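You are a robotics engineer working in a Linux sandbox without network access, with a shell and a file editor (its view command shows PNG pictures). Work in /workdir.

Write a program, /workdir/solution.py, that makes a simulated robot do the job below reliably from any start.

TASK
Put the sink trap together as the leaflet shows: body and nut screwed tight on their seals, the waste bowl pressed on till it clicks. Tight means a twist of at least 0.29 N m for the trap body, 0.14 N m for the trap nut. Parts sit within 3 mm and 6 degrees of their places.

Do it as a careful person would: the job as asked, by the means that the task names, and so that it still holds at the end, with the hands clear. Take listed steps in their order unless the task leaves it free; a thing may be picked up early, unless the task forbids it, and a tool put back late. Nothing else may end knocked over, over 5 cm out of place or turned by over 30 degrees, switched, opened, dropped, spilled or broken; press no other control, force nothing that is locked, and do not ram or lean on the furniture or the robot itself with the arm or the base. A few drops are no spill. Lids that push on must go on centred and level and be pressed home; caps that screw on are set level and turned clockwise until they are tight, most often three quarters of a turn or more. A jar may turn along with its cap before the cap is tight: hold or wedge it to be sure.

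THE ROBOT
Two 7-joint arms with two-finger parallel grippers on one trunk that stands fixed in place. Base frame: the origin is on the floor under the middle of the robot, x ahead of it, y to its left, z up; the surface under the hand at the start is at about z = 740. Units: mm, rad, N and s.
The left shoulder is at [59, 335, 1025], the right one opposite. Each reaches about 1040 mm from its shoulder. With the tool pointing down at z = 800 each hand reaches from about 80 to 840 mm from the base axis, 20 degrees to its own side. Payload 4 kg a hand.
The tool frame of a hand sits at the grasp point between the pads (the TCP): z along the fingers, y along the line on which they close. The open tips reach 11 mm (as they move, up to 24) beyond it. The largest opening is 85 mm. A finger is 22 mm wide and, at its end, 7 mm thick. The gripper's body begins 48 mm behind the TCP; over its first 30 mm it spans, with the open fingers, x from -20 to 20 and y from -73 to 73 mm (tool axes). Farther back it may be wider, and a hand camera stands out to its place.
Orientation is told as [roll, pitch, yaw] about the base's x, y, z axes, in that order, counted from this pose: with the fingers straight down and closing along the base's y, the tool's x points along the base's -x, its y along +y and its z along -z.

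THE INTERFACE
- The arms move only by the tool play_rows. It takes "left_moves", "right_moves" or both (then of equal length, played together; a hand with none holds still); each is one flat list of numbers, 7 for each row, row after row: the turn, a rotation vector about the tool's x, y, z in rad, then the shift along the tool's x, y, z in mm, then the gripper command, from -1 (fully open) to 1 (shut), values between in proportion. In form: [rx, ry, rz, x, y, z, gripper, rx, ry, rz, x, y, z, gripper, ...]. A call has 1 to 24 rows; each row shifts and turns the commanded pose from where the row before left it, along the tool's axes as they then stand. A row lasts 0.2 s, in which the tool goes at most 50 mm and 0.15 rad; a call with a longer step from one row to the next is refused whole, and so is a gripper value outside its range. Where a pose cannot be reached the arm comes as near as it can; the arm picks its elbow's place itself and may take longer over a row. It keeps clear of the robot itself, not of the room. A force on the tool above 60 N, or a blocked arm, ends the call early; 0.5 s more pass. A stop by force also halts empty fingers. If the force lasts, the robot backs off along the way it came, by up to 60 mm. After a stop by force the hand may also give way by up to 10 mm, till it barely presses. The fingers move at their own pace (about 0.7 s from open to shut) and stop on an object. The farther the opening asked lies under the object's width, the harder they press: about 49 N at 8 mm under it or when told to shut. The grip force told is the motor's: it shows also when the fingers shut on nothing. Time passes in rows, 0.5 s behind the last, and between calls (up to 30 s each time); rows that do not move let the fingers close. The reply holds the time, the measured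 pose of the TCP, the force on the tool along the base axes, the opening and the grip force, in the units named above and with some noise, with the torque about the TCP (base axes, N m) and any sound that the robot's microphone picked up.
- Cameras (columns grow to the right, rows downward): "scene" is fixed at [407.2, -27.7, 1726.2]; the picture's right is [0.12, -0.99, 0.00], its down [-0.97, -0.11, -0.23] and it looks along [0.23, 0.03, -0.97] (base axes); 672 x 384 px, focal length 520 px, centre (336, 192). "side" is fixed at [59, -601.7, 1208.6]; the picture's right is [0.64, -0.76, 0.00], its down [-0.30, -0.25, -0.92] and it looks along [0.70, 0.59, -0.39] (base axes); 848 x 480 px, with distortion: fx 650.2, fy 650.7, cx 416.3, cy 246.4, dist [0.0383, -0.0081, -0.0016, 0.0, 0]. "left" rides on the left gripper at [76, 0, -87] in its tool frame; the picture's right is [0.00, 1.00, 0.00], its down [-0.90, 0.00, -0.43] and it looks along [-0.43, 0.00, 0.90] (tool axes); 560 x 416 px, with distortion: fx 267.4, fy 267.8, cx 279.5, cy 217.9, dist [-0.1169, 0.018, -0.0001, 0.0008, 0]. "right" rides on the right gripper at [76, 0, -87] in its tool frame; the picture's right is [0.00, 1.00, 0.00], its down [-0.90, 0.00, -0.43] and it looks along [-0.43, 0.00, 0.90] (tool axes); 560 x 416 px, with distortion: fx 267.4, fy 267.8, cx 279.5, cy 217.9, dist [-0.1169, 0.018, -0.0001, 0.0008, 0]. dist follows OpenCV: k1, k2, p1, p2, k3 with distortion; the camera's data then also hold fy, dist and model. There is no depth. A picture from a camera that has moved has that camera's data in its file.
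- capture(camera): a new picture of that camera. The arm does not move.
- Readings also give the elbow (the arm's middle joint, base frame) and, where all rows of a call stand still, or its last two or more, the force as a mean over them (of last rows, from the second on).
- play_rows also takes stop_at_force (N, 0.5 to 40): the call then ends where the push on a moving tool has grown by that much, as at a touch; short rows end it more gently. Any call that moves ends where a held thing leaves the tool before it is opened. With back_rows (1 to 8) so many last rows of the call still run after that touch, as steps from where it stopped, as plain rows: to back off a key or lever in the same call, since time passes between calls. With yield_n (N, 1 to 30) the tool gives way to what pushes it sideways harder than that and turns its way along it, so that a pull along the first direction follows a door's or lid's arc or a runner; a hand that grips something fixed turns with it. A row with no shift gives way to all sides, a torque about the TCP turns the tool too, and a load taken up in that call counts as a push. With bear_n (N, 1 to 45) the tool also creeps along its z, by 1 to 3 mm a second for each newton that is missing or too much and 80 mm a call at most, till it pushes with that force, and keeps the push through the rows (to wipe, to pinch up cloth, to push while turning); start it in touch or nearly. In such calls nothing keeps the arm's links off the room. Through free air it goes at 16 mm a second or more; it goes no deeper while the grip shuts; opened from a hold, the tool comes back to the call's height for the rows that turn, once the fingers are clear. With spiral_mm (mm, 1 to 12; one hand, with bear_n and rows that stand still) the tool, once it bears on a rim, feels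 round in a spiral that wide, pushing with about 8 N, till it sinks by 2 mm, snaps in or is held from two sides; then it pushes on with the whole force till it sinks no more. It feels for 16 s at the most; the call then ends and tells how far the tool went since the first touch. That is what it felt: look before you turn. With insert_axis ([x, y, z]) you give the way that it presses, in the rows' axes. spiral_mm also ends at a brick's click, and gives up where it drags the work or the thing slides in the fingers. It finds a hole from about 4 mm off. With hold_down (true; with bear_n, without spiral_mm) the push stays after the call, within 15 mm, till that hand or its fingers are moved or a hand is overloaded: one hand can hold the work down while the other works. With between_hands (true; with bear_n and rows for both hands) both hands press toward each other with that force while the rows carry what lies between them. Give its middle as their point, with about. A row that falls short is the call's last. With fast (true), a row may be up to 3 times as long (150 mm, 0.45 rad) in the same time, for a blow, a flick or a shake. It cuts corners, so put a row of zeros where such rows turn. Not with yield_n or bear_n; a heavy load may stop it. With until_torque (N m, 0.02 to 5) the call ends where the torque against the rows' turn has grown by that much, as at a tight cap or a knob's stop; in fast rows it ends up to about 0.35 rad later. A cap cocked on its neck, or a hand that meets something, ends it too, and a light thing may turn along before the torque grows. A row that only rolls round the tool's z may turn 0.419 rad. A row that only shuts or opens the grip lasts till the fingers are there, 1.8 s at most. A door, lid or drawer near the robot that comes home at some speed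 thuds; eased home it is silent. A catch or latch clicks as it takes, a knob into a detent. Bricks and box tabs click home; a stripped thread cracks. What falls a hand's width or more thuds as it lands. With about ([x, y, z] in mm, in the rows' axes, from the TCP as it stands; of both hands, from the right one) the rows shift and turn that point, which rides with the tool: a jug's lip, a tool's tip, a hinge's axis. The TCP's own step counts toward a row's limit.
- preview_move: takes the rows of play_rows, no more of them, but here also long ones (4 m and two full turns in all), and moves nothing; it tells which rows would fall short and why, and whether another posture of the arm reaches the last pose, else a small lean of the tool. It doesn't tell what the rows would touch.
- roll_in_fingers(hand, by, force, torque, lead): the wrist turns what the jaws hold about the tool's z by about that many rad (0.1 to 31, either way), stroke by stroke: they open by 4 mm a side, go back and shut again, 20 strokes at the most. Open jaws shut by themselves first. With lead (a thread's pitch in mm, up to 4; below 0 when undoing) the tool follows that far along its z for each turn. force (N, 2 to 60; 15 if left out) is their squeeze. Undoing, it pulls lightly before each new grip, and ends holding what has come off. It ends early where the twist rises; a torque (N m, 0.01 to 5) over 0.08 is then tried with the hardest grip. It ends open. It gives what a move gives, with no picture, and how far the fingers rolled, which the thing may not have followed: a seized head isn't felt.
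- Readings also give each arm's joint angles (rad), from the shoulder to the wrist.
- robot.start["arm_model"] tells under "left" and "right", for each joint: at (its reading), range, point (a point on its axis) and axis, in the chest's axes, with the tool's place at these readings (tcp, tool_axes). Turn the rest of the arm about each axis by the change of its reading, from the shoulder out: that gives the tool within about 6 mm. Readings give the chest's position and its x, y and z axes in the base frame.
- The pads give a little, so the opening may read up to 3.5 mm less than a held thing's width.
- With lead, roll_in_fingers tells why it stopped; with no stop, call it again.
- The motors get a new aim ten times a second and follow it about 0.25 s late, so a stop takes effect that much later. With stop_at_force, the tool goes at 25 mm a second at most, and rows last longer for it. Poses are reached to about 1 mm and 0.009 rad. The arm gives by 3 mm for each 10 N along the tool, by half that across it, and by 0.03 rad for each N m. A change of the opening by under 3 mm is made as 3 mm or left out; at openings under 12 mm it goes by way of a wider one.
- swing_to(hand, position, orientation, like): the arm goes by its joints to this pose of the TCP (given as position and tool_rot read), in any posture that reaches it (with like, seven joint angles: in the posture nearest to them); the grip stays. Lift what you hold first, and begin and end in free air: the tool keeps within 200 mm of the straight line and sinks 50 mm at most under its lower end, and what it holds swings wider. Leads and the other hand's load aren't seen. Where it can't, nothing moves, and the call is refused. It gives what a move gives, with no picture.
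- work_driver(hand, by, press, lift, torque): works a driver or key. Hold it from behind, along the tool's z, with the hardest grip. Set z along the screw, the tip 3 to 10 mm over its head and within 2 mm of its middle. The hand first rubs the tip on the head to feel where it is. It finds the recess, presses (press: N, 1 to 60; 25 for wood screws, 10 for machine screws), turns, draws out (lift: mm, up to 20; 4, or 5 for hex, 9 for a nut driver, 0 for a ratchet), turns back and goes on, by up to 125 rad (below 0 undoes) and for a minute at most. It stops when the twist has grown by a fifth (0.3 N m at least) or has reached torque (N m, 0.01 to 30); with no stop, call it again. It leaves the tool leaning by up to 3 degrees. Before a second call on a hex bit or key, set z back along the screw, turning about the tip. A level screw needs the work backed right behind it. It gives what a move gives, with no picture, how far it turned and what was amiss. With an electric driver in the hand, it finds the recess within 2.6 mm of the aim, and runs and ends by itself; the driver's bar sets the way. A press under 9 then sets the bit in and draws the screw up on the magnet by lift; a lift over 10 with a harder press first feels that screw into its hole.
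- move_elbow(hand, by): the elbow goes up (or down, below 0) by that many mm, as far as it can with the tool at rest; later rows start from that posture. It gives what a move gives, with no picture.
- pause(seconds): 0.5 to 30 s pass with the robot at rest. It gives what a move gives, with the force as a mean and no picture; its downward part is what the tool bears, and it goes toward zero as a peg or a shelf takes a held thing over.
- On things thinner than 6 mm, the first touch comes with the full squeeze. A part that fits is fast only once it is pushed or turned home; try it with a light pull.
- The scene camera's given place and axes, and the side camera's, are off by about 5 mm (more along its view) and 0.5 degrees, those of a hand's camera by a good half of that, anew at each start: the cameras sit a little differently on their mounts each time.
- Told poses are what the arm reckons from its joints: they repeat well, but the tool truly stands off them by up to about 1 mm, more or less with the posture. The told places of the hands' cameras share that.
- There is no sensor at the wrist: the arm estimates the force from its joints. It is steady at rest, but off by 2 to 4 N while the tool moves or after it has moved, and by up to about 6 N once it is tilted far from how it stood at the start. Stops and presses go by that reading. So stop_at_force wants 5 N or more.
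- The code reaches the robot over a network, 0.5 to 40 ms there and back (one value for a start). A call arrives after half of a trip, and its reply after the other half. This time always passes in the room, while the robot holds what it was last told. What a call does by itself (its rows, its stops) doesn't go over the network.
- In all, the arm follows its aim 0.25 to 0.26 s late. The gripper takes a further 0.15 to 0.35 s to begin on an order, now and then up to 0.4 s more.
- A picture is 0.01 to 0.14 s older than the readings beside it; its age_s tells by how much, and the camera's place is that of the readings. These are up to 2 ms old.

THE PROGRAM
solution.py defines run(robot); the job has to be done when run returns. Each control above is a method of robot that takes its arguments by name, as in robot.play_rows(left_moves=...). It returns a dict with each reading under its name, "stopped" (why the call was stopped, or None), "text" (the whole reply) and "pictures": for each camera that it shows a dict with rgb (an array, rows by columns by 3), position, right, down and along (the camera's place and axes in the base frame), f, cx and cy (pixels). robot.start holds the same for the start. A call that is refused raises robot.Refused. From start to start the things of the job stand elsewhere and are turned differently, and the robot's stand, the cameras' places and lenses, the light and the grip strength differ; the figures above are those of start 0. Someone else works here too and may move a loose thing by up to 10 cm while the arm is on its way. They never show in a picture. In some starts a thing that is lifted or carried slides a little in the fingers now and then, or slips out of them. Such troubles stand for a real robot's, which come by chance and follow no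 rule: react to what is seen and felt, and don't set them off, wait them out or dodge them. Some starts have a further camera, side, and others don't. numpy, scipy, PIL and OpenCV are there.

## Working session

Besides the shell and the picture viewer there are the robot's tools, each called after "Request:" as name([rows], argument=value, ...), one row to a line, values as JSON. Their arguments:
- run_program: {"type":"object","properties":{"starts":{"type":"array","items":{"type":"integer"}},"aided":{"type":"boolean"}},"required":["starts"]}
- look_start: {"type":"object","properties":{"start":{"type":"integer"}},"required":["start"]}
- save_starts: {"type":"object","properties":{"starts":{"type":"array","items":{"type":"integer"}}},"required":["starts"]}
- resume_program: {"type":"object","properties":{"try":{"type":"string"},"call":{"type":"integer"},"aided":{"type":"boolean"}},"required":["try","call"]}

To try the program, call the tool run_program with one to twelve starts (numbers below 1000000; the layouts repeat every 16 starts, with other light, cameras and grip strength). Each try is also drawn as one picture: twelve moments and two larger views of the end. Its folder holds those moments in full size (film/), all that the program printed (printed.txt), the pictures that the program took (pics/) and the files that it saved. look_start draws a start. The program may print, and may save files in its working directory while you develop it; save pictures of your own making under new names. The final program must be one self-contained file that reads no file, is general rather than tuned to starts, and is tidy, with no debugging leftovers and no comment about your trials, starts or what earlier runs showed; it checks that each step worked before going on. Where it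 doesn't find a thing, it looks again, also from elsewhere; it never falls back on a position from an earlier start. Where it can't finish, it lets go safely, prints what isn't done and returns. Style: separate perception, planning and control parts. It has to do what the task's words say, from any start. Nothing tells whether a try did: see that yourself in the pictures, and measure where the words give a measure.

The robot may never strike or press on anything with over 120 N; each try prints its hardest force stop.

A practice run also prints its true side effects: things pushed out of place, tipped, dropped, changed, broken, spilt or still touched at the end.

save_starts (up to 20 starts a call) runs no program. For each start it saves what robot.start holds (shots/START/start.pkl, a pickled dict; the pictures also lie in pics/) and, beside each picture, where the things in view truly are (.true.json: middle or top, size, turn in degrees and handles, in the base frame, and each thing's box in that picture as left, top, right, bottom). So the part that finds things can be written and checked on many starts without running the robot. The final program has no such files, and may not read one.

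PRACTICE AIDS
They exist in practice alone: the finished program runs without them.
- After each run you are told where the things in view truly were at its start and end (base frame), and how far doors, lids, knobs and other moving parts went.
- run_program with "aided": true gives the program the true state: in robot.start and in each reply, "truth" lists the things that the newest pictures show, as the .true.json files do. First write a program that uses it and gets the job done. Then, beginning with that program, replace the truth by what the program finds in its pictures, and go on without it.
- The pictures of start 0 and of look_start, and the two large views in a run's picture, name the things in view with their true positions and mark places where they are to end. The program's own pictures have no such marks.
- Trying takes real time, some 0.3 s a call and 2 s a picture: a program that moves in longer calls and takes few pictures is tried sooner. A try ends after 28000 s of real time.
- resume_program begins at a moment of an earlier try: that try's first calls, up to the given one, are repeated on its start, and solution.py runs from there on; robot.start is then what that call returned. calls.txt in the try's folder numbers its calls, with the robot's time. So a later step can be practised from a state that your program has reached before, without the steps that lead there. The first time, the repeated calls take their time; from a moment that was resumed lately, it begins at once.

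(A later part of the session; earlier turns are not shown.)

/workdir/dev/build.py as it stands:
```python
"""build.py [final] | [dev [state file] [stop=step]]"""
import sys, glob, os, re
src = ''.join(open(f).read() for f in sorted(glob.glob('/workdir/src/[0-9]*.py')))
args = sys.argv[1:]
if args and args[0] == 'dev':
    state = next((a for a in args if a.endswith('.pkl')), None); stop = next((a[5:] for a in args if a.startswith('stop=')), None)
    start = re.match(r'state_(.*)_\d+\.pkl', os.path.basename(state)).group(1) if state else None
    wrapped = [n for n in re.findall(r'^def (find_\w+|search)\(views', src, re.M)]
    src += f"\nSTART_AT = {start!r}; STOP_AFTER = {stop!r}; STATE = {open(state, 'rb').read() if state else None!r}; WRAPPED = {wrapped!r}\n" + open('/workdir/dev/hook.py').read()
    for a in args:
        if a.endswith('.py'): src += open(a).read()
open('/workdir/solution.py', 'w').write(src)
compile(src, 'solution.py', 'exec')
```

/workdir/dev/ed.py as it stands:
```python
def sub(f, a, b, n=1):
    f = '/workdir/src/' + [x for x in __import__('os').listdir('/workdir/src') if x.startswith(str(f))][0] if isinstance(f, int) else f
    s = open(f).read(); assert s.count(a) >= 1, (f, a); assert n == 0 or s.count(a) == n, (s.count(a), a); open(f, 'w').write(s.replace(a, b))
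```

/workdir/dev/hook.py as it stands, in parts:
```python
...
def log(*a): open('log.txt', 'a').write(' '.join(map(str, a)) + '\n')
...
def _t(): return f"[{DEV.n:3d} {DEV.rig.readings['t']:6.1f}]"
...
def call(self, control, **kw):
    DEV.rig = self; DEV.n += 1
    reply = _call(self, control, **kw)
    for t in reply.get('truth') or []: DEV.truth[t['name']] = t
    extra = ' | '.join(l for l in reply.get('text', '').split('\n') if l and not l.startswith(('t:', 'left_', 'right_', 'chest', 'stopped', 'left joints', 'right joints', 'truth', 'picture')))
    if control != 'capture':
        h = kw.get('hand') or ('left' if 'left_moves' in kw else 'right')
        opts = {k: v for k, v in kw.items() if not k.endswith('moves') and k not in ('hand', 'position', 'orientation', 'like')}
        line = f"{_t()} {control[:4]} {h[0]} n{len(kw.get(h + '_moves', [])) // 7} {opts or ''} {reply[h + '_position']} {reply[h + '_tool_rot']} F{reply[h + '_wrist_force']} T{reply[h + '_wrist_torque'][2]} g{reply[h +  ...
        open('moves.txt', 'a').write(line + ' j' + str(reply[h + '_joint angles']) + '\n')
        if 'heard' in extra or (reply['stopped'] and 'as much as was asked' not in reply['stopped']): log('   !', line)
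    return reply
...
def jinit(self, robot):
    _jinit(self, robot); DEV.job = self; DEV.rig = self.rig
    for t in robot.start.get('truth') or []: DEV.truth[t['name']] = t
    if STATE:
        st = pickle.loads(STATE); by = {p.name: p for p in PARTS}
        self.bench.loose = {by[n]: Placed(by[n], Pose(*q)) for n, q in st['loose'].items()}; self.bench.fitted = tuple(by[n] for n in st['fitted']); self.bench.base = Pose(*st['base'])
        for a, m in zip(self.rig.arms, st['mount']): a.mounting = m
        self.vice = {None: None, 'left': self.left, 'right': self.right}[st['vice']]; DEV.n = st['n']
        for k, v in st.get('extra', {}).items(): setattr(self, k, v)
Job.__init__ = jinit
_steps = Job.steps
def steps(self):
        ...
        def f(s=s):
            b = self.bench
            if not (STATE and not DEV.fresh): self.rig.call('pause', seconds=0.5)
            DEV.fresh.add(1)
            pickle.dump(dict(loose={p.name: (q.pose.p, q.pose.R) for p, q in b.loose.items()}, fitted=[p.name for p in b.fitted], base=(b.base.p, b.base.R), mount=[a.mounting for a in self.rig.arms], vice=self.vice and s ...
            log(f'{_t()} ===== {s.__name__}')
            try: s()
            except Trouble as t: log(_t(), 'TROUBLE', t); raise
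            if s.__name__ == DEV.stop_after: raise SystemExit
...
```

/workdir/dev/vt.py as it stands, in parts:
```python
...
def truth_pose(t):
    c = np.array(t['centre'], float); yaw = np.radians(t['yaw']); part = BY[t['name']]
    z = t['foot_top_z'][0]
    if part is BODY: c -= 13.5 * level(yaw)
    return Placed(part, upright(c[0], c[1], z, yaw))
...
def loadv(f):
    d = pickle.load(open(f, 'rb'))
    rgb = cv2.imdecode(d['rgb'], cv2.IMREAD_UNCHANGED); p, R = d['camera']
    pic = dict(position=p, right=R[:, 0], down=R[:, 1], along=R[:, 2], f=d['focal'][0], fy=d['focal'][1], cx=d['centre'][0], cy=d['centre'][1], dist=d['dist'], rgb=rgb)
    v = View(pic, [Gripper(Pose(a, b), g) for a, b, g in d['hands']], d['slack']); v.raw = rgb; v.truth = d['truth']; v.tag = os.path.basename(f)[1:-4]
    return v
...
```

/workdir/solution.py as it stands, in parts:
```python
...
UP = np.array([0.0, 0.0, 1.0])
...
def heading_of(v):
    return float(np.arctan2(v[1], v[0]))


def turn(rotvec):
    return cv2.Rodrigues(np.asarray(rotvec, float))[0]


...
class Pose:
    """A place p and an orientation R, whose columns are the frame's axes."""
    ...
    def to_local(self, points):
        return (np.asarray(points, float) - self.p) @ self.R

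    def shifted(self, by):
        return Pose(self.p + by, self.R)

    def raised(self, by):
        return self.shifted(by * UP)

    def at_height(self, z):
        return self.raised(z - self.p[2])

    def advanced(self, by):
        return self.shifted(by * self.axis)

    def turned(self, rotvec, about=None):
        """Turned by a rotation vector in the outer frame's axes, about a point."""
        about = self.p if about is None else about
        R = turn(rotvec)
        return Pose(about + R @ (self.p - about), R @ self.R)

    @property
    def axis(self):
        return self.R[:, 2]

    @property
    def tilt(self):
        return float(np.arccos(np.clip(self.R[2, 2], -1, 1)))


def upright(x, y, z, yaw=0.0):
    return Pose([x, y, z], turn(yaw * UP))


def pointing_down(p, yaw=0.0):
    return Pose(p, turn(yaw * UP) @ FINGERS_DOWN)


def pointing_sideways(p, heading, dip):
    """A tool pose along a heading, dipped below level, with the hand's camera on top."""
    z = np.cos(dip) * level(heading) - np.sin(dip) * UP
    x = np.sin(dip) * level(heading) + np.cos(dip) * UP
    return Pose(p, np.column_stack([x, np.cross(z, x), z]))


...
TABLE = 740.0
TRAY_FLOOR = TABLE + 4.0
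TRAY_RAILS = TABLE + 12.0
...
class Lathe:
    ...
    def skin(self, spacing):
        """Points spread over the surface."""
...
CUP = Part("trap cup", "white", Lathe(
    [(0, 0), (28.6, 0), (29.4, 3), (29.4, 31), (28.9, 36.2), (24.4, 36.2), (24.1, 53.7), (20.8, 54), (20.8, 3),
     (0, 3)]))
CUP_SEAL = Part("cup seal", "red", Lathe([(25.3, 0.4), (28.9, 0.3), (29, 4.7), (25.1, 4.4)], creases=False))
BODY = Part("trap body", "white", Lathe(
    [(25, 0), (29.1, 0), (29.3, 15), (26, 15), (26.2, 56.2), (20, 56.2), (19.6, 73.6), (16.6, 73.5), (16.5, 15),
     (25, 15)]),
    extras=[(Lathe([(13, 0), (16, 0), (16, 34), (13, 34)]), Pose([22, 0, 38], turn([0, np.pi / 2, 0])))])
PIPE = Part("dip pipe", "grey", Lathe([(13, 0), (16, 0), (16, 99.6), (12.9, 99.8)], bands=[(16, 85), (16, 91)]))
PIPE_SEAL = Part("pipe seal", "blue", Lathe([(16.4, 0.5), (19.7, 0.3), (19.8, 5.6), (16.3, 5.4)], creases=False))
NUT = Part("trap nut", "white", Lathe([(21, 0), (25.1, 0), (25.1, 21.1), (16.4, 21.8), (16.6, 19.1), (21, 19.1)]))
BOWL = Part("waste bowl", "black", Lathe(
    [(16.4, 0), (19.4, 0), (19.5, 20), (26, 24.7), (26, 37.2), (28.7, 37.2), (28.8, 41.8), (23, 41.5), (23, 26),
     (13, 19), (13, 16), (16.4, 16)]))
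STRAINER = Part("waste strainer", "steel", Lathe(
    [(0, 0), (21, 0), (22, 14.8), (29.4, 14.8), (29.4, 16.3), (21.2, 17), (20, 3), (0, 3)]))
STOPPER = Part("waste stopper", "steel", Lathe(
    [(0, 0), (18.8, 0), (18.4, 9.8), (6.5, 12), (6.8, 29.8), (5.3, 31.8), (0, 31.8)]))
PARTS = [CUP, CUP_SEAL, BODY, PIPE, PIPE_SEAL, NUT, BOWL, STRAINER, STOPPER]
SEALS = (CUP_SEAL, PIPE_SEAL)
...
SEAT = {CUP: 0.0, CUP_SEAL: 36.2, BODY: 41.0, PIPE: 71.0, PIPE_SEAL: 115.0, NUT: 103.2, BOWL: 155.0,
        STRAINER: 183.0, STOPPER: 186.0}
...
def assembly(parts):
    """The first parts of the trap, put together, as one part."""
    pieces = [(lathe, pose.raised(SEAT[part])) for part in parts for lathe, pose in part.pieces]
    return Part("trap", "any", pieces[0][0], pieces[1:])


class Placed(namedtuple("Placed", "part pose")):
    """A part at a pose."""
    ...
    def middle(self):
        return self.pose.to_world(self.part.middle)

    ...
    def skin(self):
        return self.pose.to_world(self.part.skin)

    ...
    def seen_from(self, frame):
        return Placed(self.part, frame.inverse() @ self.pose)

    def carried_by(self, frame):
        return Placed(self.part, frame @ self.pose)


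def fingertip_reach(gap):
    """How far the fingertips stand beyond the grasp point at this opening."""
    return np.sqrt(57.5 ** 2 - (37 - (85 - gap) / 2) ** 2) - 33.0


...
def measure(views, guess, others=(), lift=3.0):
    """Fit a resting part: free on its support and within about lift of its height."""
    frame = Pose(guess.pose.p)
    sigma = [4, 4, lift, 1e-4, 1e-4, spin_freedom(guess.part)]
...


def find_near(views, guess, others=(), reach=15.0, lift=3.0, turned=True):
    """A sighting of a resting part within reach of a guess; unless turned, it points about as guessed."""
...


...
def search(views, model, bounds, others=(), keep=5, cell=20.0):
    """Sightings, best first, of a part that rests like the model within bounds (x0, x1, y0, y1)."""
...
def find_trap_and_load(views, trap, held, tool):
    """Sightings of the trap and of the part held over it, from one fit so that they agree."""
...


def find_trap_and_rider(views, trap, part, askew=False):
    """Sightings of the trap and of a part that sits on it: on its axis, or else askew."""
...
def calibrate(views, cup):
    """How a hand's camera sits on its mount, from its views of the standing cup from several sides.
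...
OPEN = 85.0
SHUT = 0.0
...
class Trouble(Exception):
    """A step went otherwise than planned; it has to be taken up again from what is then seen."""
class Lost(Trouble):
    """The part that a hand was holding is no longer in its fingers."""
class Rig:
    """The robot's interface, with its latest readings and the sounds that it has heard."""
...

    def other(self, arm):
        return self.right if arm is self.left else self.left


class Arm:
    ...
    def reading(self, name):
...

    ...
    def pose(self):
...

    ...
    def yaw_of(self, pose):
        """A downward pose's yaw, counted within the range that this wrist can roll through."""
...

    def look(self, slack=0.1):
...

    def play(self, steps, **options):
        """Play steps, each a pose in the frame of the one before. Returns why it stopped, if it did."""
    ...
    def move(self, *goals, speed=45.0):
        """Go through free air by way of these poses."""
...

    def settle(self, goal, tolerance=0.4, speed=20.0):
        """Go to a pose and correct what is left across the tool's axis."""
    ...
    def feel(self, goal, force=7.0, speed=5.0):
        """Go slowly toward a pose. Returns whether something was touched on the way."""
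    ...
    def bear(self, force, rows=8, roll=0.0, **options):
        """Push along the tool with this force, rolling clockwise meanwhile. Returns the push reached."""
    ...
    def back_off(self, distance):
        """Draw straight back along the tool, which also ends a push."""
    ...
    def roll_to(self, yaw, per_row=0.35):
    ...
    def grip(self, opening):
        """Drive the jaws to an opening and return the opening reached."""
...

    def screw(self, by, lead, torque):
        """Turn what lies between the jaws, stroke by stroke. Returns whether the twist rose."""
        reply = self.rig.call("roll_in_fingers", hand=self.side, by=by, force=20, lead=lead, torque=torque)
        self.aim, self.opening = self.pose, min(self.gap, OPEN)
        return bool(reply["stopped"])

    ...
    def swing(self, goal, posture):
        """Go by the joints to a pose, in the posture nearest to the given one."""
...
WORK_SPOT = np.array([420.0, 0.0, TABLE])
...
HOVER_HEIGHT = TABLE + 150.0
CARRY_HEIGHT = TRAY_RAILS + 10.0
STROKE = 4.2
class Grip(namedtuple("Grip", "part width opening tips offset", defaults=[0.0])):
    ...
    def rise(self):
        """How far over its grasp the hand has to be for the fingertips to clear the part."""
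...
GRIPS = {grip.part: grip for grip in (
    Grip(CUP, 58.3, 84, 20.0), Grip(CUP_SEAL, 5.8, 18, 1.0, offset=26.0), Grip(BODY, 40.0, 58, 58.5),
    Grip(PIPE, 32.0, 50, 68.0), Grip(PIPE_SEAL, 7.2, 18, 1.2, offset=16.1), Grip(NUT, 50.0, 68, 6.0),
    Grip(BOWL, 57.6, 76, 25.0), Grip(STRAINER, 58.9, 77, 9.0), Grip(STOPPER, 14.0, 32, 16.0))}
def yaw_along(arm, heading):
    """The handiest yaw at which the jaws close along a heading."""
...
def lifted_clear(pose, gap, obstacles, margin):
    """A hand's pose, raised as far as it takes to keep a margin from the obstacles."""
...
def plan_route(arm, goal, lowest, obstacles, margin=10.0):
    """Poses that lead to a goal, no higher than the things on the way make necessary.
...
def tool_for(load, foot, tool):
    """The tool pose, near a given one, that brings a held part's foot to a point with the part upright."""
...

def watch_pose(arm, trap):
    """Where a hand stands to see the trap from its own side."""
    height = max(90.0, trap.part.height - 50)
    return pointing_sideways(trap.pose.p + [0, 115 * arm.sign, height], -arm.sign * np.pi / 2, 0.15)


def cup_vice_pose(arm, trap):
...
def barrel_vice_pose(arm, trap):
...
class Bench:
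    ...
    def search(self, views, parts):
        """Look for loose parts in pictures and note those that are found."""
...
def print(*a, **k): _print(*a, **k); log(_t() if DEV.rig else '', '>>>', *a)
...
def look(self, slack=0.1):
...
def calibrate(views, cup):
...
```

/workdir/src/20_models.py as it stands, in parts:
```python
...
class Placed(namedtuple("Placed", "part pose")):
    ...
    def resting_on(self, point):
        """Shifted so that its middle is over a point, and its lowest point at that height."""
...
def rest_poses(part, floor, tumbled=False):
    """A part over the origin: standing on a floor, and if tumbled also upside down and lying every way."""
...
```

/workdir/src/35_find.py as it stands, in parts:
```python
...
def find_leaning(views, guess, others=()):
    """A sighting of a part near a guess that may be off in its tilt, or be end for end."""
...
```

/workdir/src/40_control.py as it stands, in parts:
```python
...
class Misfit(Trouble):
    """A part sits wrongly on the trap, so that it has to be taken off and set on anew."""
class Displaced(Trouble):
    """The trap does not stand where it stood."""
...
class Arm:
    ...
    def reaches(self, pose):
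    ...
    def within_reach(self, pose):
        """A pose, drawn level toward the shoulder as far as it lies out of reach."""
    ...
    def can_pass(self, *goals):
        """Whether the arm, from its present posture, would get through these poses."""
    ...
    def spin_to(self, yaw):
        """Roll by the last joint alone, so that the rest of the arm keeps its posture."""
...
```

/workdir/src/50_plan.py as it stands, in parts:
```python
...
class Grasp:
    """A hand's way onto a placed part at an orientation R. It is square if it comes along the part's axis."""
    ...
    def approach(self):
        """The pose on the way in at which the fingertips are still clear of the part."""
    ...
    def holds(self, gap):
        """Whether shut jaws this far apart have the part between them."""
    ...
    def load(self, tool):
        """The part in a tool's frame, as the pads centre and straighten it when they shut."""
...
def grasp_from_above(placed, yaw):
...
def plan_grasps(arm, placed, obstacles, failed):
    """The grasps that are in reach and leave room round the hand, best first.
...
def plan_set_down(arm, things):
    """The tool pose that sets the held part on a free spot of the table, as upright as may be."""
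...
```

```bash
cd /workdir; cat > src/38_bench.py <<'EOF'


# ======================================================================================
# Perception: what is known about the bench
# ======================================================================================

SEARCH_ORDER = (CUP_SEAL, PIPE_SEAL, NUT, BODY, CUP, BOWL, PIPE, STRAINER, STOPPER)
TRAYS_BOUNDS = (340.0, 860.0, -520.0, 520.0)
TABLE_BOUNDS = (200.0, 920.0, -620.0, 620.0)
FOUND = 0.45
FOLLOWED = 0.35


def ways_to_rest(part, tumbled=False):
    floors = [(TABLE + TRAY_FLOOR) / 2] + [TRAY_RAILS] * (part in SEALS)
    return [model for floor in floors for model in rest_poses(part, floor, tumbled)]


def bounds_round(place, reach):
    return place[0] - reach, place[0] + reach, place[1] - reach, place[1] + reach


def stood_up(placed):
    return Placed(placed.part, upright(*placed.pose.p, heading_of(placed.pose.R[:, 0])))


class Bench:
    """The trap as far as it stands, the loose parts' poses, and where mislaid parts were last."""

    def __init__(self, base):
        self.base, self.fitted = base, ()
        self.loose, self.mislaid = {}, {}

    @property
    def trap(self):
        return Placed(assembly(self.fitted), self.base)

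    @property
    def top(self):
        """The height of the trap's top."""
        return TABLE + self.trap.part.height

    def things(self, without=None):
        loose = [placed for part, placed in self.loose.items() if part is not without]
        return loose + ([self.trap] if self.fitted else [])

    def seat_of(self, part, above=0.0):
        return Placed(part, self.base.raised(SEAT[part] + above))

    def over_trap(self, placed):
        return bool(self.fitted) and np.linalg.norm((placed.middle - self.base.p)[:2]) < 25

    def on_trap(self, part):
        """Whether a part that is not yet fitted was last known to be on the trap."""
        return part in self.loose and self.over_trap(self.loose[part])

    def note(self, placed):
        self.loose[placed.part] = placed
        self.mislaid.pop(placed.part, None)

    def note_trap(self, pose):
        base = upright(*pose.p[:2], TABLE, heading_of(pose.R[:, 0]))
        for part in list(filter(self.on_trap, self.loose)):
            self.loose[part] = self.loose[part].shifted(base.p - self.base.p)
        self.base = base

    def mislay(self, part):
        """Forget how a part lies and keep only its place."""
        if part in self.loose:
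            self.mislaid[part] = self.loose.pop(part).middle

    def add(self, part):
        self.loose.pop(part, None)
        if part not in self.fitted:
            self.fitted += (part,)

    def take_stock(self, views):
        """Note the standing parts that the pictures show and that are not yet known."""
        for part in (part for part in SEARCH_ORDER if part not in self.loose):
            sightings = search(views, ways_to_rest(part), TRAYS_BOUNDS, self.things())
            if sightings and sightings[0].score > FOUND:
                self.note(sightings[0].placed)

    def candidates(self, views, part, bounds):
        """Sightings, best first, of a part that may lie any way."""
        return search(views, ways_to_rest(part, tumbled=True), bounds, self.things(part))

    def identify(self, views, part, place):
        """Find how a part lies from several close pictures round a place. Returns whether it is there."""
        others = self.things(part)
        sightings = [find_leaning(views, rough.placed, others)
                     for rough in self.candidates(views, part, bounds_round(place, 120))[:2]]
        if not sightings or max(sighting.score for sighting in sightings) < FOUND:
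            return False
        placed = max(sightings, key=lambda sighting: sighting.score).placed
        if placed.pose.tilt < 0.08:
            placed = measure(views, stood_up(placed), others).placed
        self.note(placed if self.fitted else placed.resting_on(Pose(placed.middle).at_height(TABLE).p))
        return True

    def locate(self, view, part, reach):
        """Measure a loose part that rests as it did, near its last place. Returns whether it is there."""
        others, known = self.things(part), self.loose[part]
        standing = known.pose.tilt < 0.02
        placed, score = find_near([view], known, others, reach, lift=3.0 if standing else 0.3, turned=standing)
        if score < FOUND:
            return False
        if standing and view.slack > 1:
            placed = Placed(part, placed.pose.at_height(TABLE))
        elif standing:
            floors = [TABLE, TRAY_FLOOR] + [TRAY_RAILS] * (part in SEALS or known.bottom > TRAY_RAILS - 2)
            drop, ray = min((z - placed.pose.p[2] for z in floors), key=abs), placed.middle - view.camera.p
            placed = measure([view], placed.shifted(ray * drop / ray[2]), others, lift=0.3).placed
        self.note(placed)
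        return True

    def locate_trap(self, views):
        """Look for the trap well round its last place. Returns whether it was found."""
        model = Placed(self.trap.part, Pose(TABLE * UP, self.base.R))
        others = [placed for part, placed in self.loose.items() if not self.on_trap(part)]
        sightings = search(views, [model], bounds_round(self.base.p, 120), others)
        if not sightings or sightings[0].score < FOUND:
            return False
        self.note_trap(sightings[0].placed.pose)
        return True
EOF
cat > src/55_skills.py <<'EOF'


# ======================================================================================
# Skills: moving about, handling loose parts, working on the trap
# ======================================================================================

DOWN_POSTURE = (-0.3, 0.5, -0.8, 1.55, 0.37, 1.25, 2.55)
SIDE_POSTURE = (-0.85, 1.05, -0.7, 2.05, -0.82, 0.9, 2.6)
TRAY_LOOKOUTS = ((600, 200, 1000), (480, 130, 1000), (560, 330, 980), (660, 110, 970))
FRONT_LOOKOUTS = ((560, 480, 1000), (350, 400, 1000), (350, 150, 1000))
CLOSE_LOOKS = ((-20, 70, 0), (-20, -70, 0), (0, 0, 0))
PUSHES = (12, 20, 28, 36, 45)


class Hands:
    """Both arms at the bench: how they move about, and how they find, take and put down loose parts."""

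    def __init__(self, robot):
        self.rig, self.bench = Rig(robot), Bench(Pose(WORK_SPOT))
        self.left, self.right = self.rig.arms
        self.failed_grasps = []

    def obstacles(self, arm, without=None):
        return self.bench.things(without) + [self.rig.other(arm).gripper]

    def travel(self, arm, goal):
        """Take a downward hand to a pose: empty well above the parts, loaded low over the table."""
        if arm.load:
            lowest = CARRY_HEIGHT + max(pose.p[2] - arm.load.carried_by(pose).bottom for pose in (arm.pose, goal))
            speed, margin = 35.0, 10.0
        else:
            lowest, speed, margin = min(HOVER_HEIGHT, goal.p[2]), 45.0, 20.0
        arm.move(*plan_route(arm, arm.within_reach(goal), lowest, self.obstacles(arm), margin), speed=speed)

    def go_home(self, arm):
        """Bring an empty hand to its resting pose, pointing down in a known posture."""
        if arm.points_down:
            self.travel(arm, home_pose(arm, arm.yaw_of(arm.aim)))
        else:
            arm.move(far_watch_pose(arm))
        arm.swing(home_pose(arm), DOWN_POSTURE)

    def go_watch(self, arm):
        """Bring an empty hand to where its camera sees the trap from the side."""
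        if arm.points_down:
            self.travel(arm, home_pose(arm, arm.yaw_of(arm.aim)))
            arm.swing(far_watch_pose(arm), SIDE_POSTURE)
        arm.open_to(OPEN)
        goal = watch_pose(arm, self.bench.trap)
        if np.linalg.norm(goal.p - arm.aim.p) > 8:
            arm.move(goal)

    def point_down(self, arm):
        if not arm.points_down:
            self.go_home(arm)

    def take_sides(self, arm):
        """Make one hand the worker, pointing down, and the other the watcher."""
        self.point_down(arm)
        self.go_watch(self.rig.other(arm))

    def hand_for(self, worker, place):
        """The hand that is to work at a place, with the other one out of its way."""
        inward = -place[1] * worker.sign
        at_hand = inward < 0 or inward < 160 and worker.reaches(pointing_down(place).at_height(TABLE + 80))
        arm = worker if at_hand else self.rig.other(worker)
        other = self.rig.other(arm)
        if place[1] * arm.sign < 40 or other.points_down and other.pose.p[1] * other.sign < 200:
            self.point_down(other)
            if np.linalg.norm(aside_pose(other).p - other.aim.p) > 20:
                self.travel(other, aside_pose(other))
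        self.point_down(arm)
        return arm

    def look_down_on(self, arm, place):
        goal = pointing_down(place).at_height(HOVER_HEIGHT)
        self.travel(arm, lifted_clear(goal, arm.gap, self.obstacles(arm), 15.0))
        return arm.look()

    def close_views(self, arm, place):
        arm.open_to(OPEN)
        return [self.look_down_on(arm, place + offset) for offset in CLOSE_LOOKS]

    def overview(self, lookouts):
        """Pictures of the table from both hands, each on its own side."""
        views = []
        for x, y, z in lookouts:
            for arm in self.rig.arms:
                self.travel(arm, pointing_down([x, y * arm.sign, z]))
                views.append(arm.look(slack=1.0))
        return views

    def likely_places(self, part):
        """Where to look for a part: where it was last, then wherever on the table there is something like it."""
        if part in self.bench.mislaid:
            yield self.bench.mislaid[part]
        for arm in self.rig.arms:
            self.go_home(arm)
            arm.open_to(OPEN)
        views = self.overview(TRAY_LOOKOUTS + FRONT_LOOKOUTS)
        yield from (sighting.placed.middle for sighting in self.bench.candidates(views, part, TABLE_BOUNDS)[:3])

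    def find(self, worker, part):
        """Bring a hand over a loose part and measure how it lies. Returns that hand."""
        bench = self.bench
        if part in bench.loose:
            arm = self.hand_for(worker, bench.loose[part].middle)
            if bench.locate(self.look_down_on(arm, bench.loose[part].middle), part, reach=20):
                return arm
            bench.mislay(part)
        for place in self.likely_places(part):
            for _ in range(3):
                arm = self.hand_for(worker, place)
                if not bench.identify(self.close_views(arm, place), part, place):
                    break
                looked_at, place = place, bench.loose[part].middle
                if np.linalg.norm((place - looked_at)[:2]) < 40:
                    return arm
                bench.mislay(part)
        if bench.fitted:
            bench.note(bench.seat_of(part))
        raise Trouble(f"the {part.name} was not found")

    def pick(self, worker, part):
        """Take a part squarely. One that is askew or beyond the worker's reach is first set down anew."""
        bench = self.bench
        for _ in range(6):
            riding = bench.on_trap(part)
            arm = worker if riding else self.find(worker, part)
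            grasp = self.come_near(arm, part)
            if not riding:
                still_there = bench.locate(arm.look(), part, reach=8)
                grasp = Grasp(bench.loose[part], grasp.pose.R)
                bench.mislay(part)
                if not still_there:
                    raise Trouble(f"the {part.name} is no longer where it was")
            self.take(arm, grasp, bench.top + 12 if riding else CARRY_HEIGHT)
            if arm is worker and grasp.square:
                return
            self.put_down(arm, plan_set_down(arm, bench.things()))
        raise Trouble(f"the {part.name} could not be stood up")

    def come_near(self, arm, part):
        """Choose a grasp on a part and come down to just short of it."""
        grasps = plan_grasps(arm, self.bench.loose[part], self.obstacles(arm, part), self.failed_grasps)
        for grasp in grasps[:16]:
            over = grasp.approach.at_height(max(arm.aim.p[2], grasp.approach.p[2]))
            if arm.can_pass(arm.within_reach(over), grasp.approach, grasp.pose):
                break
        else:
            self.bench.mislay(part)
            raise Trouble(f"there is no way to take the {part.name}")
        self.failed_grasps.append(grasp)
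        arm.open_to(grasp.opening)
        self.travel(arm, over)
        if arm.feel(grasp.approach, force=10.0):
            self.bench.mislay(part)
            raise Trouble(f"something stands in the way to the {part.name}")
        return grasp

    def take(self, arm, grasp, height):
        """Come down round a part, grip it and lift it until its lowest point is at about a height."""
        self.reach_round(arm, grasp)
        self.close_on(arm)
        arm.load = grasp.load(arm.pose)
        self.bench.mislay(grasp.part)
        self.failed_grasps.pop()
        arm.move(arm.aim.raised(max(12.0, height - grasp.placed.bottom)), speed=10.0)
        self.check_load(arm)

    def reach_round(self, arm, grasp):
        """Lower the open fingers on either side of a part."""
        arm.grasp = grasp
        arm.open_to(grasp.opening)
        arm.settle(grasp.approach, tolerance=0.8)
        if arm.feel(grasp.pose) and grasp.pose.to_local(arm.pose.p)[2] < -2:
            raise Trouble(f"the fingers met something on their way round the {grasp.part.name}")
        arm.settle(grasp.pose, tolerance=0.7)

    def close_on(self, arm):
        """Shut the jaws on the part between them."""
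        if not arm.grasp.holds(arm.grip(SHUT)):
            raise Trouble(f"the jaws did not shut on the {arm.grasp.part.name} as they should")

    def check_load(self, arm):
        if not arm.grasp.holds(arm.gap):
            raise Lost(f"the {arm.load.part.name} is not in the fingers")

    def let_go(self, arm, rise=0.0):
        """Open the fingers and draw back until they are clear of the part, and by at least rise."""
        if arm.load:
            self.bench.note(arm.held)
            arm.load = None
        arm.grip(arm.grasp.opening)
        arm.back_off(max(rise, arm.grasp.rise))

    def put_down(self, arm, goal):
        """Set the held part on the table, which it meets with the tool at about a given pose."""
        part, square = arm.load.part, arm.grasp.square
        self.travel(arm, goal.raised(22))
        self.check_load(arm)
        arm.feel(goal.raised(-3 if square else -10), speed=2.0)
        self.let_go(arm)
        if square:
            self.bench.note(stood_up(self.bench.loose[part]))
        else:
            self.bench.mislay(part)


class Fitter(Hands):
    """Work on the trap: one hand sets on, pushes or turns a part, while the other watches or holds."""

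    def __init__(self, robot):
        super().__init__(robot)
        self.vice = None
        self.misfit = False

    def side_views(self, arm):
        """Pictures from a working hand and from the hand that watches it."""
        return [arm.look(), self.rig.other(arm).look(slack=1.0)]

    def come_over_trap(self, arm, height, yaw):
        self.take_sides(arm)
        self.travel(arm, pointing_down(self.bench.base.p, yaw).at_height(height))

    def note_trap(self, sighting):
        if sighting.score < FOLLOWED:
            raise Displaced("the trap is not where it was")
        self.bench.note_trap(sighting.placed.pose)

    def sight_trap(self, arm):
        self.note_trap(find_near(self.side_views(arm), self.bench.trap, reach=12.0, lift=0.4, turned=False))

    def sight_rider(self, arm, part, askew=False):
        """See how a part sits on the trap. Returns its middle's height over its seat, or None."""
        trap, rider = find_trap_and_rider(self.side_views(arm), self.bench.trap, part, askew)
        self.note_trap(trap)
        if rider.score < FOLLOWED:
            return None
        self.bench.note(rider.placed)
        return rider.placed.middle[2] - part.middle[2] - trap.placed.pose.p[2] - SEAT[part]

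    def height_over_seat(self, arm, part):
        above = self.sight_rider(arm, part)
        if above is None:
            raise Trouble(f"the {part.name} does not sit on the trap as it should")
        return above

    def off_axis(self, placed):
        return np.linalg.norm((placed.middle - self.bench.base.p)[:2])

    def may_stay(self, arm, part, height):
        """Look for a part on the trap. Returns whether it sits there well enough to go on from."""
        bench = self.bench
        self.come_over_trap(arm, max(bench.top, bench.loose[part].skin[:, 2].max()) + 45, 0.0)
        above = self.sight_rider(arm, part, askew=True)
        if above is None:
            bench.mislay(part)
            return False
        if above < 6 and part in (BODY, NUT) or part is BOWL and self.rig.heard_click():
            return True
        off, tilt = self.off_axis(bench.loose[part]), bench.loose[part].pose.tilt
        if part in (*SEALS, STOPPER):
            return not self.misfit and off < 4
        return not self.misfit and off < 2 and tilt < 0.06 and above < height - SEAT[part] + 2.5

    def set_on_trap(self, arm, part, height, force=8.0):
        """Fetch a part and set it on the trap with its foot at a height, unless it sits there already."""
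        bench = self.bench
        if bench.on_trap(part) and self.may_stay(arm, part, height):
            return
        if part in bench.loose:
            self.take_sides(arm)
        self.pick(arm, part)
        self.line_up(arm)
        self.lower_onto(arm, height, force)
        self.let_go(arm, max(bench.top, arm.held.skin[:, 2].max()) + 36 - arm.pose.p[2])

    def line_up(self, arm):
        """Bring the held part onto the trap's axis, just over its top."""
        bench, part = self.bench, arm.load.part

        def over(height):
            foot = bench.base.at_height(bench.top + height).p
            return tool_for(arm.load, foot, pointing_down(foot))

        self.travel(arm, over(14))
        self.go_watch(self.rig.other(arm))
        for attempt in range(4):
            self.check_load(arm)
            trap, held = find_trap_and_load(self.side_views(arm), bench.trap, arm.held, arm.pose)
            self.note_trap(trap)
            if held.score < FOLLOWED:
                raise Trouble(f"the {part.name} does not sit in the fingers as it should")
            arm.load = held.placed.seen_from(arm.pose)
            off = np.linalg.norm((held.placed.pose.p - bench.base.p)[:2])
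            if attempt > 0 and off < 0.6:
                return
            arm.settle(over(4), tolerance=0.45)
            if attempt > 0 and off < 1.0:
                return

    def lower_onto(self, arm, height, force):
        """Lower the held part along the trap's axis until its foot is at a height over the table."""
        start, goal = arm.aim, arm.aim.raised(TABLE + height - arm.held.pose.p[2])
        if arm.load.part in SEALS:
            arm.feel(goal, force=5.0, speed=1.5)
            return
        if arm.feel(goal.raised(-2.0), speed=2.0):
            arm.bear(force)
        if arm.pose.p[2] > goal.p[2] + 3:
            arm.bear(force + 4, rows=10, spiral_mm=3)
        if arm.pose.p[2] > goal.p[2] + 3:
            arm.back_off(start.p[2] - arm.pose.p[2] + 5)
            raise Trouble(f"the {arm.load.part.name} does not go into its place")

    def confirm(self, arm, part):
        if abs(self.height_over_seat(arm, part)) > 2 or self.bench.loose[part].pose.tilt > 0.07:
            raise Misfit(f"the {part.name} is not in its place")
        self.bench.add(part)

    def push_down(self, arm, gap, yaw, start, end, forces, done):
        """Push with the fingertips, a gap apart round the trap's axis, from one height toward another.

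        The push grows through the forces until done() holds. Returns whether it came to that.
        """
        arm.grip(gap)
        arm.roll_to(yaw)
        arm.settle(pointing_down(self.bench.base.p, yaw).at_height(start + fingertip_reach(gap)), tolerance=0.45)
        arm.feel(arm.aim.raised(end - start), force=8.0, speed=2.0)
        for force in forces:
            arm.bear(force, rows=10)
            if done():
                return True
        return False

    def seat_seal(self, arm, seal, gap):
        """Push a seal down its neck with the fingertips until it lies level on its seat."""
        bench, end, home = self.bench, TABLE + SEAT[seal] + seal.height, False
        for attempt in range(5):
            above, placed = self.height_over_seat(arm, seal), bench.loose[seal]
            if home and above < 2.5 and placed.pose.tilt < 0.12:
                bench.add(seal)
                return
            if self.off_axis(placed) > 4 or attempt > 1 and placed.bottom > bench.top - 1:
                break
            yaw = yaw_along(arm, heading_of(placed.pose.axis) if placed.pose.tilt > 0.05 else (attempt + 1) * np.pi / 2)
            home = self.push_down(arm, gap, yaw, max(placed.skin[:, 2].max(), bench.top) + 4, end - 0.5,
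                                  PUSHES[attempt:], lambda: arm.fingertips < end + 1)
            arm.back_off(6)
            arm.grip(gap + 12)
            arm.move(arm.aim.at_height(bench.top + 40))
        raise Misfit(f"the {seal.name} does not go down to its seat")

    def take_neck(self, arm, above=0.0):
        """Grip the body's neck from above, at the hand's present yaw."""
        self.reach_round(arm, grasp_from_above(self.bench.seat_of(BODY, above), arm.yaw_of(arm.aim)))
        self.close_on(arm)

    def turn_by_neck(self, arm, angle, push, above=0.0):
        """One clockwise stroke on the body's neck.

        A push keeps the cup from turning along; without one, the whole trap turns and is slid
        back to the work spot.
        """
        self.take_neck(arm, above)
        if push:
            arm.bear(push, rows=int(np.ceil(angle / 0.25)), roll=angle)
        else:
            arm.move(Pose([*WORK_SPOT[:2], arm.aim.p[2]], turn(-angle * UP) @ arm.aim.R), speed=5.0)
        self.bench.note_trap(Pose(arm.pose.p, turn(-angle * UP) @ self.bench.base.R))
        self.let_go(arm)

    def point_spout(self, arm, heading, push=0.0):
        """Turn the trap clockwise on the table until its spout has about this heading."""
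        self.come_over_trap(arm, self.bench.top + 34, arm.yaw_of(arm.aim) if arm.points_down else 0.0)
        for _ in range(4):
            angle = (heading_of(self.bench.base.R[:, 0]) - heading + 0.35) % (2 * np.pi) - 0.35
            if angle < 0.35:
                return
            arm.roll_to(min(angle, STROKE) + 0.3)
            self.sight_trap(arm)
            self.turn_by_neck(arm, min(angle, STROKE), push)
        raise Trouble("the trap does not turn")

    def close_vice(self, arm, goal, width):
        """Take hold of the trap from the side."""
        self.vice = arm
        arm.move(goal.advanced(-70))
        if arm.feel(goal, force=9.0) and np.linalg.norm(arm.pose.p - goal.p) > 3:
            raise Trouble("the holding hand does not get round the trap")
        arm.settle(goal, tolerance=0.6)
        if abs(arm.grip(SHUT) - width) > 3:
            raise Trouble("the holding hand did not shut on the trap")

    def open_vice(self):
        arm, self.vice = self.vice, None
        arm.grip(OPEN)
        arm.back_off(70)
        self.go_watch(arm)

    def tighten(self, arm, wanted, reach):
        """Twist what the hand grips against the holding hand. Returns the greatest twist measured."""
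        def twist():
            return (arm.twist() - self.vice.twist()) / 2

        rest = [Pose()] * 3
        arm.play(rest)
        idle, start, peak, stalled = twist(), arm.yaw_of(arm.pose), 0.0, 0
        while peak < wanted and stalled < 8 and start - arm.yaw_of(arm.pose) < reach:
            arm.play([Pose(R=turn((0.01 if peak > 0.15 else 0.022) * UP))] + rest)
            now = twist() - idle
            stalled = stalled + 1 if 0.25 < peak and now < peak + 0.02 else 0
            peak = max(peak, now)
        return peak
EOF
cat > src/60_job.py <<'EOF'


# ======================================================================================
# The job
# ======================================================================================

BODY_TWIST = 0.29
NUT_TWIST = 0.14
ATTEMPTS = 8


class Job(Fitter):
    """The leaflet's steps, each with its checks. Any step can be begun again after a trouble."""

    def get_ready(self):
        """Both hands look over the table, from more places if need be, until all parts are found."""
        for arm in self.rig.arms:
            arm.open_to(OPEN)
            self.go_home(arm)
        views = []
        for lookout in TRAY_LOOKOUTS:
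            views += self.overview([lookout])
            self.bench.take_stock(views)
            if len(self.bench.loose) == len(PARTS):
                break

    def set_out_cup(self):
        """The cup is stood in the open, where both hands get at it and check their cameras against it."""
        bench = self.bench
        side = bench.loose[CUP].middle[1] if CUP in bench.loose else 1.0
        for arm in sorted(self.rig.arms, key=lambda arm: -arm.sign * side):
            self.find(arm, CUP)
            if self.off_axis(bench.loose[CUP]) > 20 or bench.loose[CUP].pose.tilt > 0.02:
                self.pick(arm, CUP)
                self.put_down(arm, tool_for(arm.load, WORK_SPOT, pointing_down(WORK_SPOT)))
                self.find(arm, CUP)
            if arm.mounting is None:
                self.calibrate_camera(arm, bench.loose[CUP])
        bench.note_trap(bench.loose[CUP].pose)
        bench.add(CUP)

    def calibrate_camera(self, arm, cup):
        if self.off_axis(cup) > 20 or cup.pose.tilt > 0.02:
            raise Trouble("the cup does not stand on the work spot")
        arm.open_to(OPEN)
        views = []
        for ahead in (70, 0):
            arm.move(pointing_down(cup.pose.p + [ahead, 0, 92]))
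            views.append(arm.look())
        for yaw in (1.5, 3.0):
            arm.spin_to(arm.sign * yaw)
            views.append(arm.look())
        arm.roll_to(0.0)
        mounting, score = calibrate(views, cup)
        if score < FOUND:
            raise Trouble("the cup did not show clearly from all sides")
        arm.mounting = mounting

    def fit_cup_seal(self):
        """The red seal goes over the cup's neck, down to its shoulder."""
        self.set_on_trap(self.left, CUP_SEAL, CUP.height - 1)
        self.seat_seal(self.left, CUP_SEAL, gap=51.0)

    def fit_body(self):
        """The body is set on the cup's thread and screwed down until it sinks no more."""
        arm, bench, last = self.left, self.bench, np.inf
        self.set_on_trap(arm, BODY, SEAT[BODY] + 9)
        for _ in range(12):
            arm.roll_to(STROKE + 0.3)
            above = self.height_over_seat(arm, BODY)
            if above < 2.0 and last - above < 0.7:
                bench.note_trap(Pose(bench.base.p, bench.loose[BODY].pose.R))
                bench.add(BODY)
                return
            last = above
            self.turn_by_neck(arm, STROKE, push=15.0, above=above)
        raise Misfit("the trap body does not screw down")

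    def tighten_body(self):
        """The body is twisted tight while the other hand holds the cup, with the spout out of its way."""
        arm, bench, yaw = self.left, self.bench, 1.5 * np.pi + 0.2
        self.point_spout(arm, np.radians(115), push=15.0)
        arm.roll_to(yaw)
        self.sight_trap(arm)
        self.take_neck(arm)
        self.close_vice(self.right, cup_vice_pose(self.right, bench.trap), GRIPS[CUP].width)
        twist = self.tighten(arm, BODY_TWIST + 0.23, reach=0.7)
        bench.note_trap(bench.base.turned((arm.yaw_of(arm.pose) - yaw) * UP))
        arm.grip(arm.grasp.opening)
        self.open_vice()
        arm.back_off(arm.grasp.rise)
        if twist < BODY_TWIST + 0.1:
            raise Trouble("the trap body is not tight yet")
        print(f"The trap body is tight: {twist:.2f} N m.")

    def turn_spout_away(self):
        """The spout is turned away from the left hand, which is to hold the body later."""
        self.point_spout(self.left, np.radians(-90))
        self.left.roll_to(0.0)
        self.sight_trap(self.left)
        self.go_home(self.left)

    def fit_pipe(self):
        """The dip pipe slides into the body, black band up."""
        self.set_on_trap(self.left, PIPE, SEAT[PIPE])
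        self.confirm(self.left, PIPE)

    def fit_pipe_seal(self):
        """The blue seal is pushed down the pipe onto the body's neck."""
        self.set_on_trap(self.left, PIPE_SEAL, self.bench.trap.part.height - 2)
        self.seat_seal(self.left, PIPE_SEAL, gap=34.3)

    def fit_nut(self):
        """The nut goes over the pipe and is screwed tight on the blue seal while the body is held."""
        arm, bench = self.right, self.bench
        self.set_on_trap(arm, NUT, SEAT[NUT] + 8.5)
        above = self.height_over_seat(arm, NUT)
        self.close_vice(self.left, barrel_vice_pose(self.left, bench.trap), 52.0)
        self.reach_round(arm, grasp_from_above(bench.seat_of(NUT, above), arm.yaw_of(arm.aim)))
        for _ in range(4):
            if arm.screw(by=9.0, lead=3.0, torque=0.2):
                break
        arm.roll_to(max(arm.yaw_of(arm.aim), -4.4), per_row=0.15)
        self.close_on(arm)
        twist = self.tighten(arm, NUT_TWIST + 0.2, reach=0.7)
        self.let_go(arm, bench.top + 34 - arm.pose.p[2])
        self.open_vice()
        arm.roll_to(0.0)
        if twist < NUT_TWIST + 0.12:
            raise Trouble("the trap nut is not tight yet")
        self.confirm(arm, NUT)
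        print(f"The trap nut is tight: {twist:.2f} N m.")

    def fit_bowl(self):
        """The waste bowl is set on the pipe and pressed until it clicks."""
        arm, rig, top = self.right, self.rig, TABLE + SEAT[BOWL] + BOWL.height
        if not self.bench.on_trap(BOWL):
            self.go_home(arm)
            rig.sounds.clear()
        self.set_on_trap(arm, BOWL, SEAT[BOWL] + 1)
        if not rig.heard_click():
            self.height_over_seat(arm, BOWL)
            if not self.push_down(arm, 45.0, 0.0, top + 6, top - 2, PUSHES[1:], rig.heard_click):
                arm.play([Pose([0, 0, 0.5])] * 5)
            arm.back_off(30)
        if not rig.heard_click():
            raise Misfit("the waste bowl did not click")
        self.confirm(arm, BOWL)

    def fit_strainer(self):
        """The strainer is laid into the bowl."""
        self.set_on_trap(self.right, STRAINER, SEAT[STRAINER], force=10.0)
        self.confirm(self.right, STRAINER)

    def fit_stopper(self):
        """The stopper is set into the strainer and pressed home; the fingertips feel its height."""
        arm, top = self.right, TABLE + SEAT[STOPPER] + STOPPER.height
        self.set_on_trap(arm, STOPPER, SEAT[STOPPER], force=20.0)
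        self.height_over_seat(arm, STOPPER)
        home = self.push_down(arm, SHUT, 0.0, top + 12, top - 2, PUSHES[1:3], lambda: abs(arm.fingertips - top) < 1.8)
        arm.back_off(30)
        if not home:
            raise Misfit("the waste stopper does not go home")
        self.bench.add(STOPPER)

    def stand_clear(self):
        for arm in self.rig.arms:
            self.go_home(arm)

    def steps(self):
        return [self.get_ready, self.set_out_cup, self.fit_cup_seal, self.fit_body, self.tighten_body,
                self.turn_spout_away, self.fit_pipe, self.fit_pipe_seal, self.fit_nut, self.fit_bowl,
                self.fit_strainer, self.fit_stopper, self.stand_clear]

    def release(self, arm, lost):
        """Free a downward hand. A part that it carries is set on the table; one that is in the trap stays."""
        bench = self.bench
        if not arm.load:
            if arm.reading("grip_force") > 5:
                arm.grip(arm.gap + 18)
            return
        held = arm.held
        if lost or bench.over_trap(held) and held.bottom < bench.top + 1:
            arm.load = None
            bench.note(held)
            arm.grip(arm.grasp.opening)
        else:
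            arm.move(arm.aim.raised(10))
            self.put_down(arm, plan_set_down(arm, bench.things()))
        if not bench.on_trap(held.part):
            bench.mislay(held.part)

    def recover(self, trouble):
        """Let go of everything safely and bring the hands to where a step can begin again."""
        bench = self.bench
        for arm in self.rig.arms:
            arm.aim = arm.pose
        self.misfit = isinstance(trouble, Misfit)
        trap_known = not isinstance(trouble, Displaced) or bench.locate_trap(self.side_views(self.left))
        downward = [arm for arm in self.rig.arms if arm.points_down]
        for arm in downward:
            self.release(arm, isinstance(trouble, Lost))
        if self.vice:
            self.open_vice()
        for arm in downward:
            nearby = [thing.skin[:, 2].max() + 45 for thing in bench.things()
                      if np.linalg.norm((thing.middle - arm.pose.p)[:2]) < 100]
            arm.back_off(8)
            arm.move(arm.aim.at_height(max([arm.aim.p[2], HOVER_HEIGHT, *nearby])), speed=25.0)
        if not trap_known:
            bench.locate_trap(self.close_views(self.hand_for(self.left, bench.base.p), bench.base.p))

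    def carry_out(self, step, trouble=None):
        """Do a step, beginning again after each trouble. Returns the last trouble if it did not get done."""
        self.misfit = False
        for _ in range(ATTEMPTS):
            try:
                if trouble:
                    self.recover(trouble)
                step()
                return None
            except Trouble as new_trouble:
                trouble = new_trouble
                print(f"{name_of(step)}: {trouble}")
        return trouble


def name_of(step):
    return step.__name__.replace("_", " ")


def run(robot):
    job = Job(robot)
    steps = job.steps()
    for index, step in enumerate(steps):
        trouble = job.carry_out(step)
        if trouble:
            job.carry_out(job.stand_clear, trouble)
            print("Not done: " + ", ".join(map(name_of, steps[index:])))
            return
    print("The trap is put together.")
EOF
python3 - <<'EOF'
exec(open('/workdir/dev/ed.py').read())
sub(40, '''    def other(self, arm):''', '''    def heard_click(self):
        return any("snap" in sound or "click" in sound for sound in self.sounds)

    def other(self, arm):''')
sub(40, '''    @property
    def held(self):''', '''    @property
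    def fingertips(self):
        """The height of the fingertips."""
        return self.pose.advanced(fingertip_reach(min(self.gap, OPEN))).p[2]

    @property
    def held(self):''')
sub(40, '''    def screw(self''', '''    def open_to(self, opening):
        if abs(self.gap - opening) > 2.5:
            self.grip(opening)

    def screw(self''')
sub(50, '''def watch_pose(arm, trap):''', '''def home_pose(arm, yaw=0.0):
    return pointing_down([460, 250 * arm.sign, 1000], yaw)


def aside_pose(arm):
    """Where a hand waits while the other one works in the middle or on its side."""
    return pointing_down([430, 400 * arm.sign, 1000])


def far_watch_pose(arm):
    return pointing_sideways([420, 240 * arm.sign, 980], -arm.sign * np.pi / 2, 0.3)


def watch_pose(arm, trap):''')
EOF
python3 dev/build.py && python3 -m pyflakes solution.py; grep -n "pyflakes" /dev/null; python3 -c "import solution"
```

```text
python3.13: No module named pyflakes
```

```bash
cd /workdir; python3 - <<'EOF'
exec(open('/workdir/dev/ed.py').read())
sub('/workdir/dev/hook.py', "    if control != 'capture':", "    if control == 'preview_move':\n        if 'fall short' in reply['text']: log(_t(), '   preview', reply['text'][:150].replace('\\n', ' '))\n    elif control != 'capture':")
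sub('/workdir/dev/hook.py', "DEV.n = st['n']\n", "DEV.n = st['n']\n        self.bench.mislaid = {by[n]: q for n, q in st.get('mislaid', {}).items()}\n")
sub('/workdir/dev/hook.py', "fitted=[p.name for p in b.fitted], base", "mislaid={p.name: q for p, q in b.mislaid.items()}, fitted=[p.name for p in b.fitted], base")
EOF
cat > dev/t8.py <<'EOF'
exec(open('/workdir/dev/vt.py').read())
for run in sorted(glob.glob('/workdir/runs/038_start*')):
    fs = sorted(glob.glob(run + '/v*.pkl'))[:2]
    views = [loadv(f) for f in fs]
    b = Bench(Pose(WORK_SPOT)); t0 = time.time()
    out = []
    truth = views[-1].truth
    for part in SEARCH_ORDER:
        S = search(views, ways_to_rest(part), TRAYS_BOUNDS, b.things())
        if S and S[0].score > FOUND: b.note(S[0].placed)
        t = truth.get(part.name)
        e = np.linalg.norm((S[0].placed.pose.p - truth_pose(t).pose.p)[:2]) if S and t else -1
        out.append(f"{part.name.split()[-1][:4]} {S[0].score if S else 0:.2f}/{S[1].score if len(S) > 1 else 0:.2f} e{e:.0f}")
    print(run[-10:], f'{time.time() - t0:.1f}s', ' | '.join(out), flush=True)
EOF
python3 dev/t8.py
```

```text
038_start0 9.2s seal 0.92/0.00 e2 | seal 0.87/0.00 e2 | nut 0.78/0.55 e2 | body 0.77/0.32 e1 | cup 0.82/0.47 e2 | bowl 0.65/0.30 e2 | pipe 0.72/0.38 e1 | stra 0.83/0.43 e1 | stop 0.69/0.40 e2
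038_start1 10.9s seal 0.93/0.00 e2 | seal 0.86/0.00 e2 | nut 0.76/0.52 e3 | body 0.73/0.35 e1 | cup 0.63/0.38 e1 | bowl 0.60/0.26 e2 | pipe 0.74/0.32 e1 | stra 0.83/0.37 e2 | stop 0.69/0.37 e4
38_start10 9.6s seal 0.90/0.00 e3 | seal 0.86/0.00 e3 | nut 0.86/0.52 e4 | body 0.74/0.39 e3 | cup 0.83/0.40 e3 | bowl 0.60/0.31 e4 | pipe 0.71/0.33 e3 | stra 0.80/0.44 e4 | stop 0.70/0.36 e3
38_start11 10.3s seal 0.88/0.00 e2 | seal 0.81/0.72 e4 | nut 0.77/0.49 e1 | body 0.74/0.32 e5 | cup 0.81/0.28 e2 | bowl 0.64/0.25 e2 | pipe 0.69/0.37 e2 | stra 0.80/0.31 e1 | stop 0.69/0.35 e1
38_start12 9.9s seal 0.90/0.00 e1 | seal 0.83/0.00 e1 | nut 0.75/0.49 e1 | body 0.78/0.31 e1 | cup 0.83/0.37 e1 | bowl 0.61/0.27 e2 | pipe 0.64/0.35 e1 | stra 0.79/0.29 e0 | stop 0.67/0.32 e2
038_start2 10.8s seal 0.89/0.00 e4 | seal 0.85/0.00 e3 | nut 0.83/0.53 e4 | body 0.77/0.35 e3 | cup 0.81/0.37 e3 | bowl 0.54/0.04 e3 | pipe 0.56/0.38 e3 | stra 0.79/0.45 e3 | stop 0.65/0.43 e4
038_start3 11.7s seal 0.86/0.00 e1 | seal 0.86/0.00 e1 | nut 0.79/0.45 e3 | body 0.76/0.38 e2 | cup 0.60/0.37 e4 | bowl 0.54/0.25 e3 | pipe 0.69/0.38 e3 | stra 0.79/0.42 e2 | stop 0.62/0.38 e4
038_start4 10.8s seal 0.89/0.00 e3 | seal 0.86/0.00 e2 | nut 0.65/0.52 e2 | body 0.75/0.33 e2 | cup 0.85/0.33 e2 | bowl 0.61/0.29 e3 | pipe 0.68/0.38 e4 | stra 0.61/0.36 e2 | stop 0.67/0.33 e2
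038_start6 12.3s seal 0.84/0.00 e2 | seal 0.80/0.00 e3 | nut 0.72/0.47 e7 | body 0.69/0.33 e3 | cup 0.67/0.32 e4 | bowl 0.54/0.22 e7 | pipe 0.47/0.36 e3 | stra 0.76/0.35 e6 | stop 0.64/0.34 e8
038_start7 11.7s seal 0.89/0.00 e3 | seal 0.73/0.00 e3 | nut 0.83/0.45 e5 | body 0.70/0.42 e2 | cup 0.77/0.41 e4 | bowl 0.62/0.29 e4 | pipe 0.68/0.37 e1 | stra 0.73/0.45 e4 | stop 0.66/0.39 e6
038_start8 11.3s seal 0.79/0.00 e3 | seal 0.82/0.00 e5 | nut 0.85/0.52 e5 | body 0.72/0.39 e5 | cup 0.78/0.37 e6 | bowl 0.57/0.24 e6 | pipe 0.65/0.34 e2 | stra 0.75/0.43 e7 | stop 0.68/0.42 e5
038_start9 12.0s seal 0.92/0.00 e2 | seal 0.89/0.00 e0 | nut 0.79/0.44 e2 | body 0.73/0.32 e1 | cup 0.81/0.28 e2 | bowl 0.64/0.21 e2 | pipe 0.69/0.38 e1 | stra 0.74/0.37 e2 | stop 0.60/0.52 e2
```

```bash
cd /workdir; python3 dev/build.py dev
```

```text
(no output)
```

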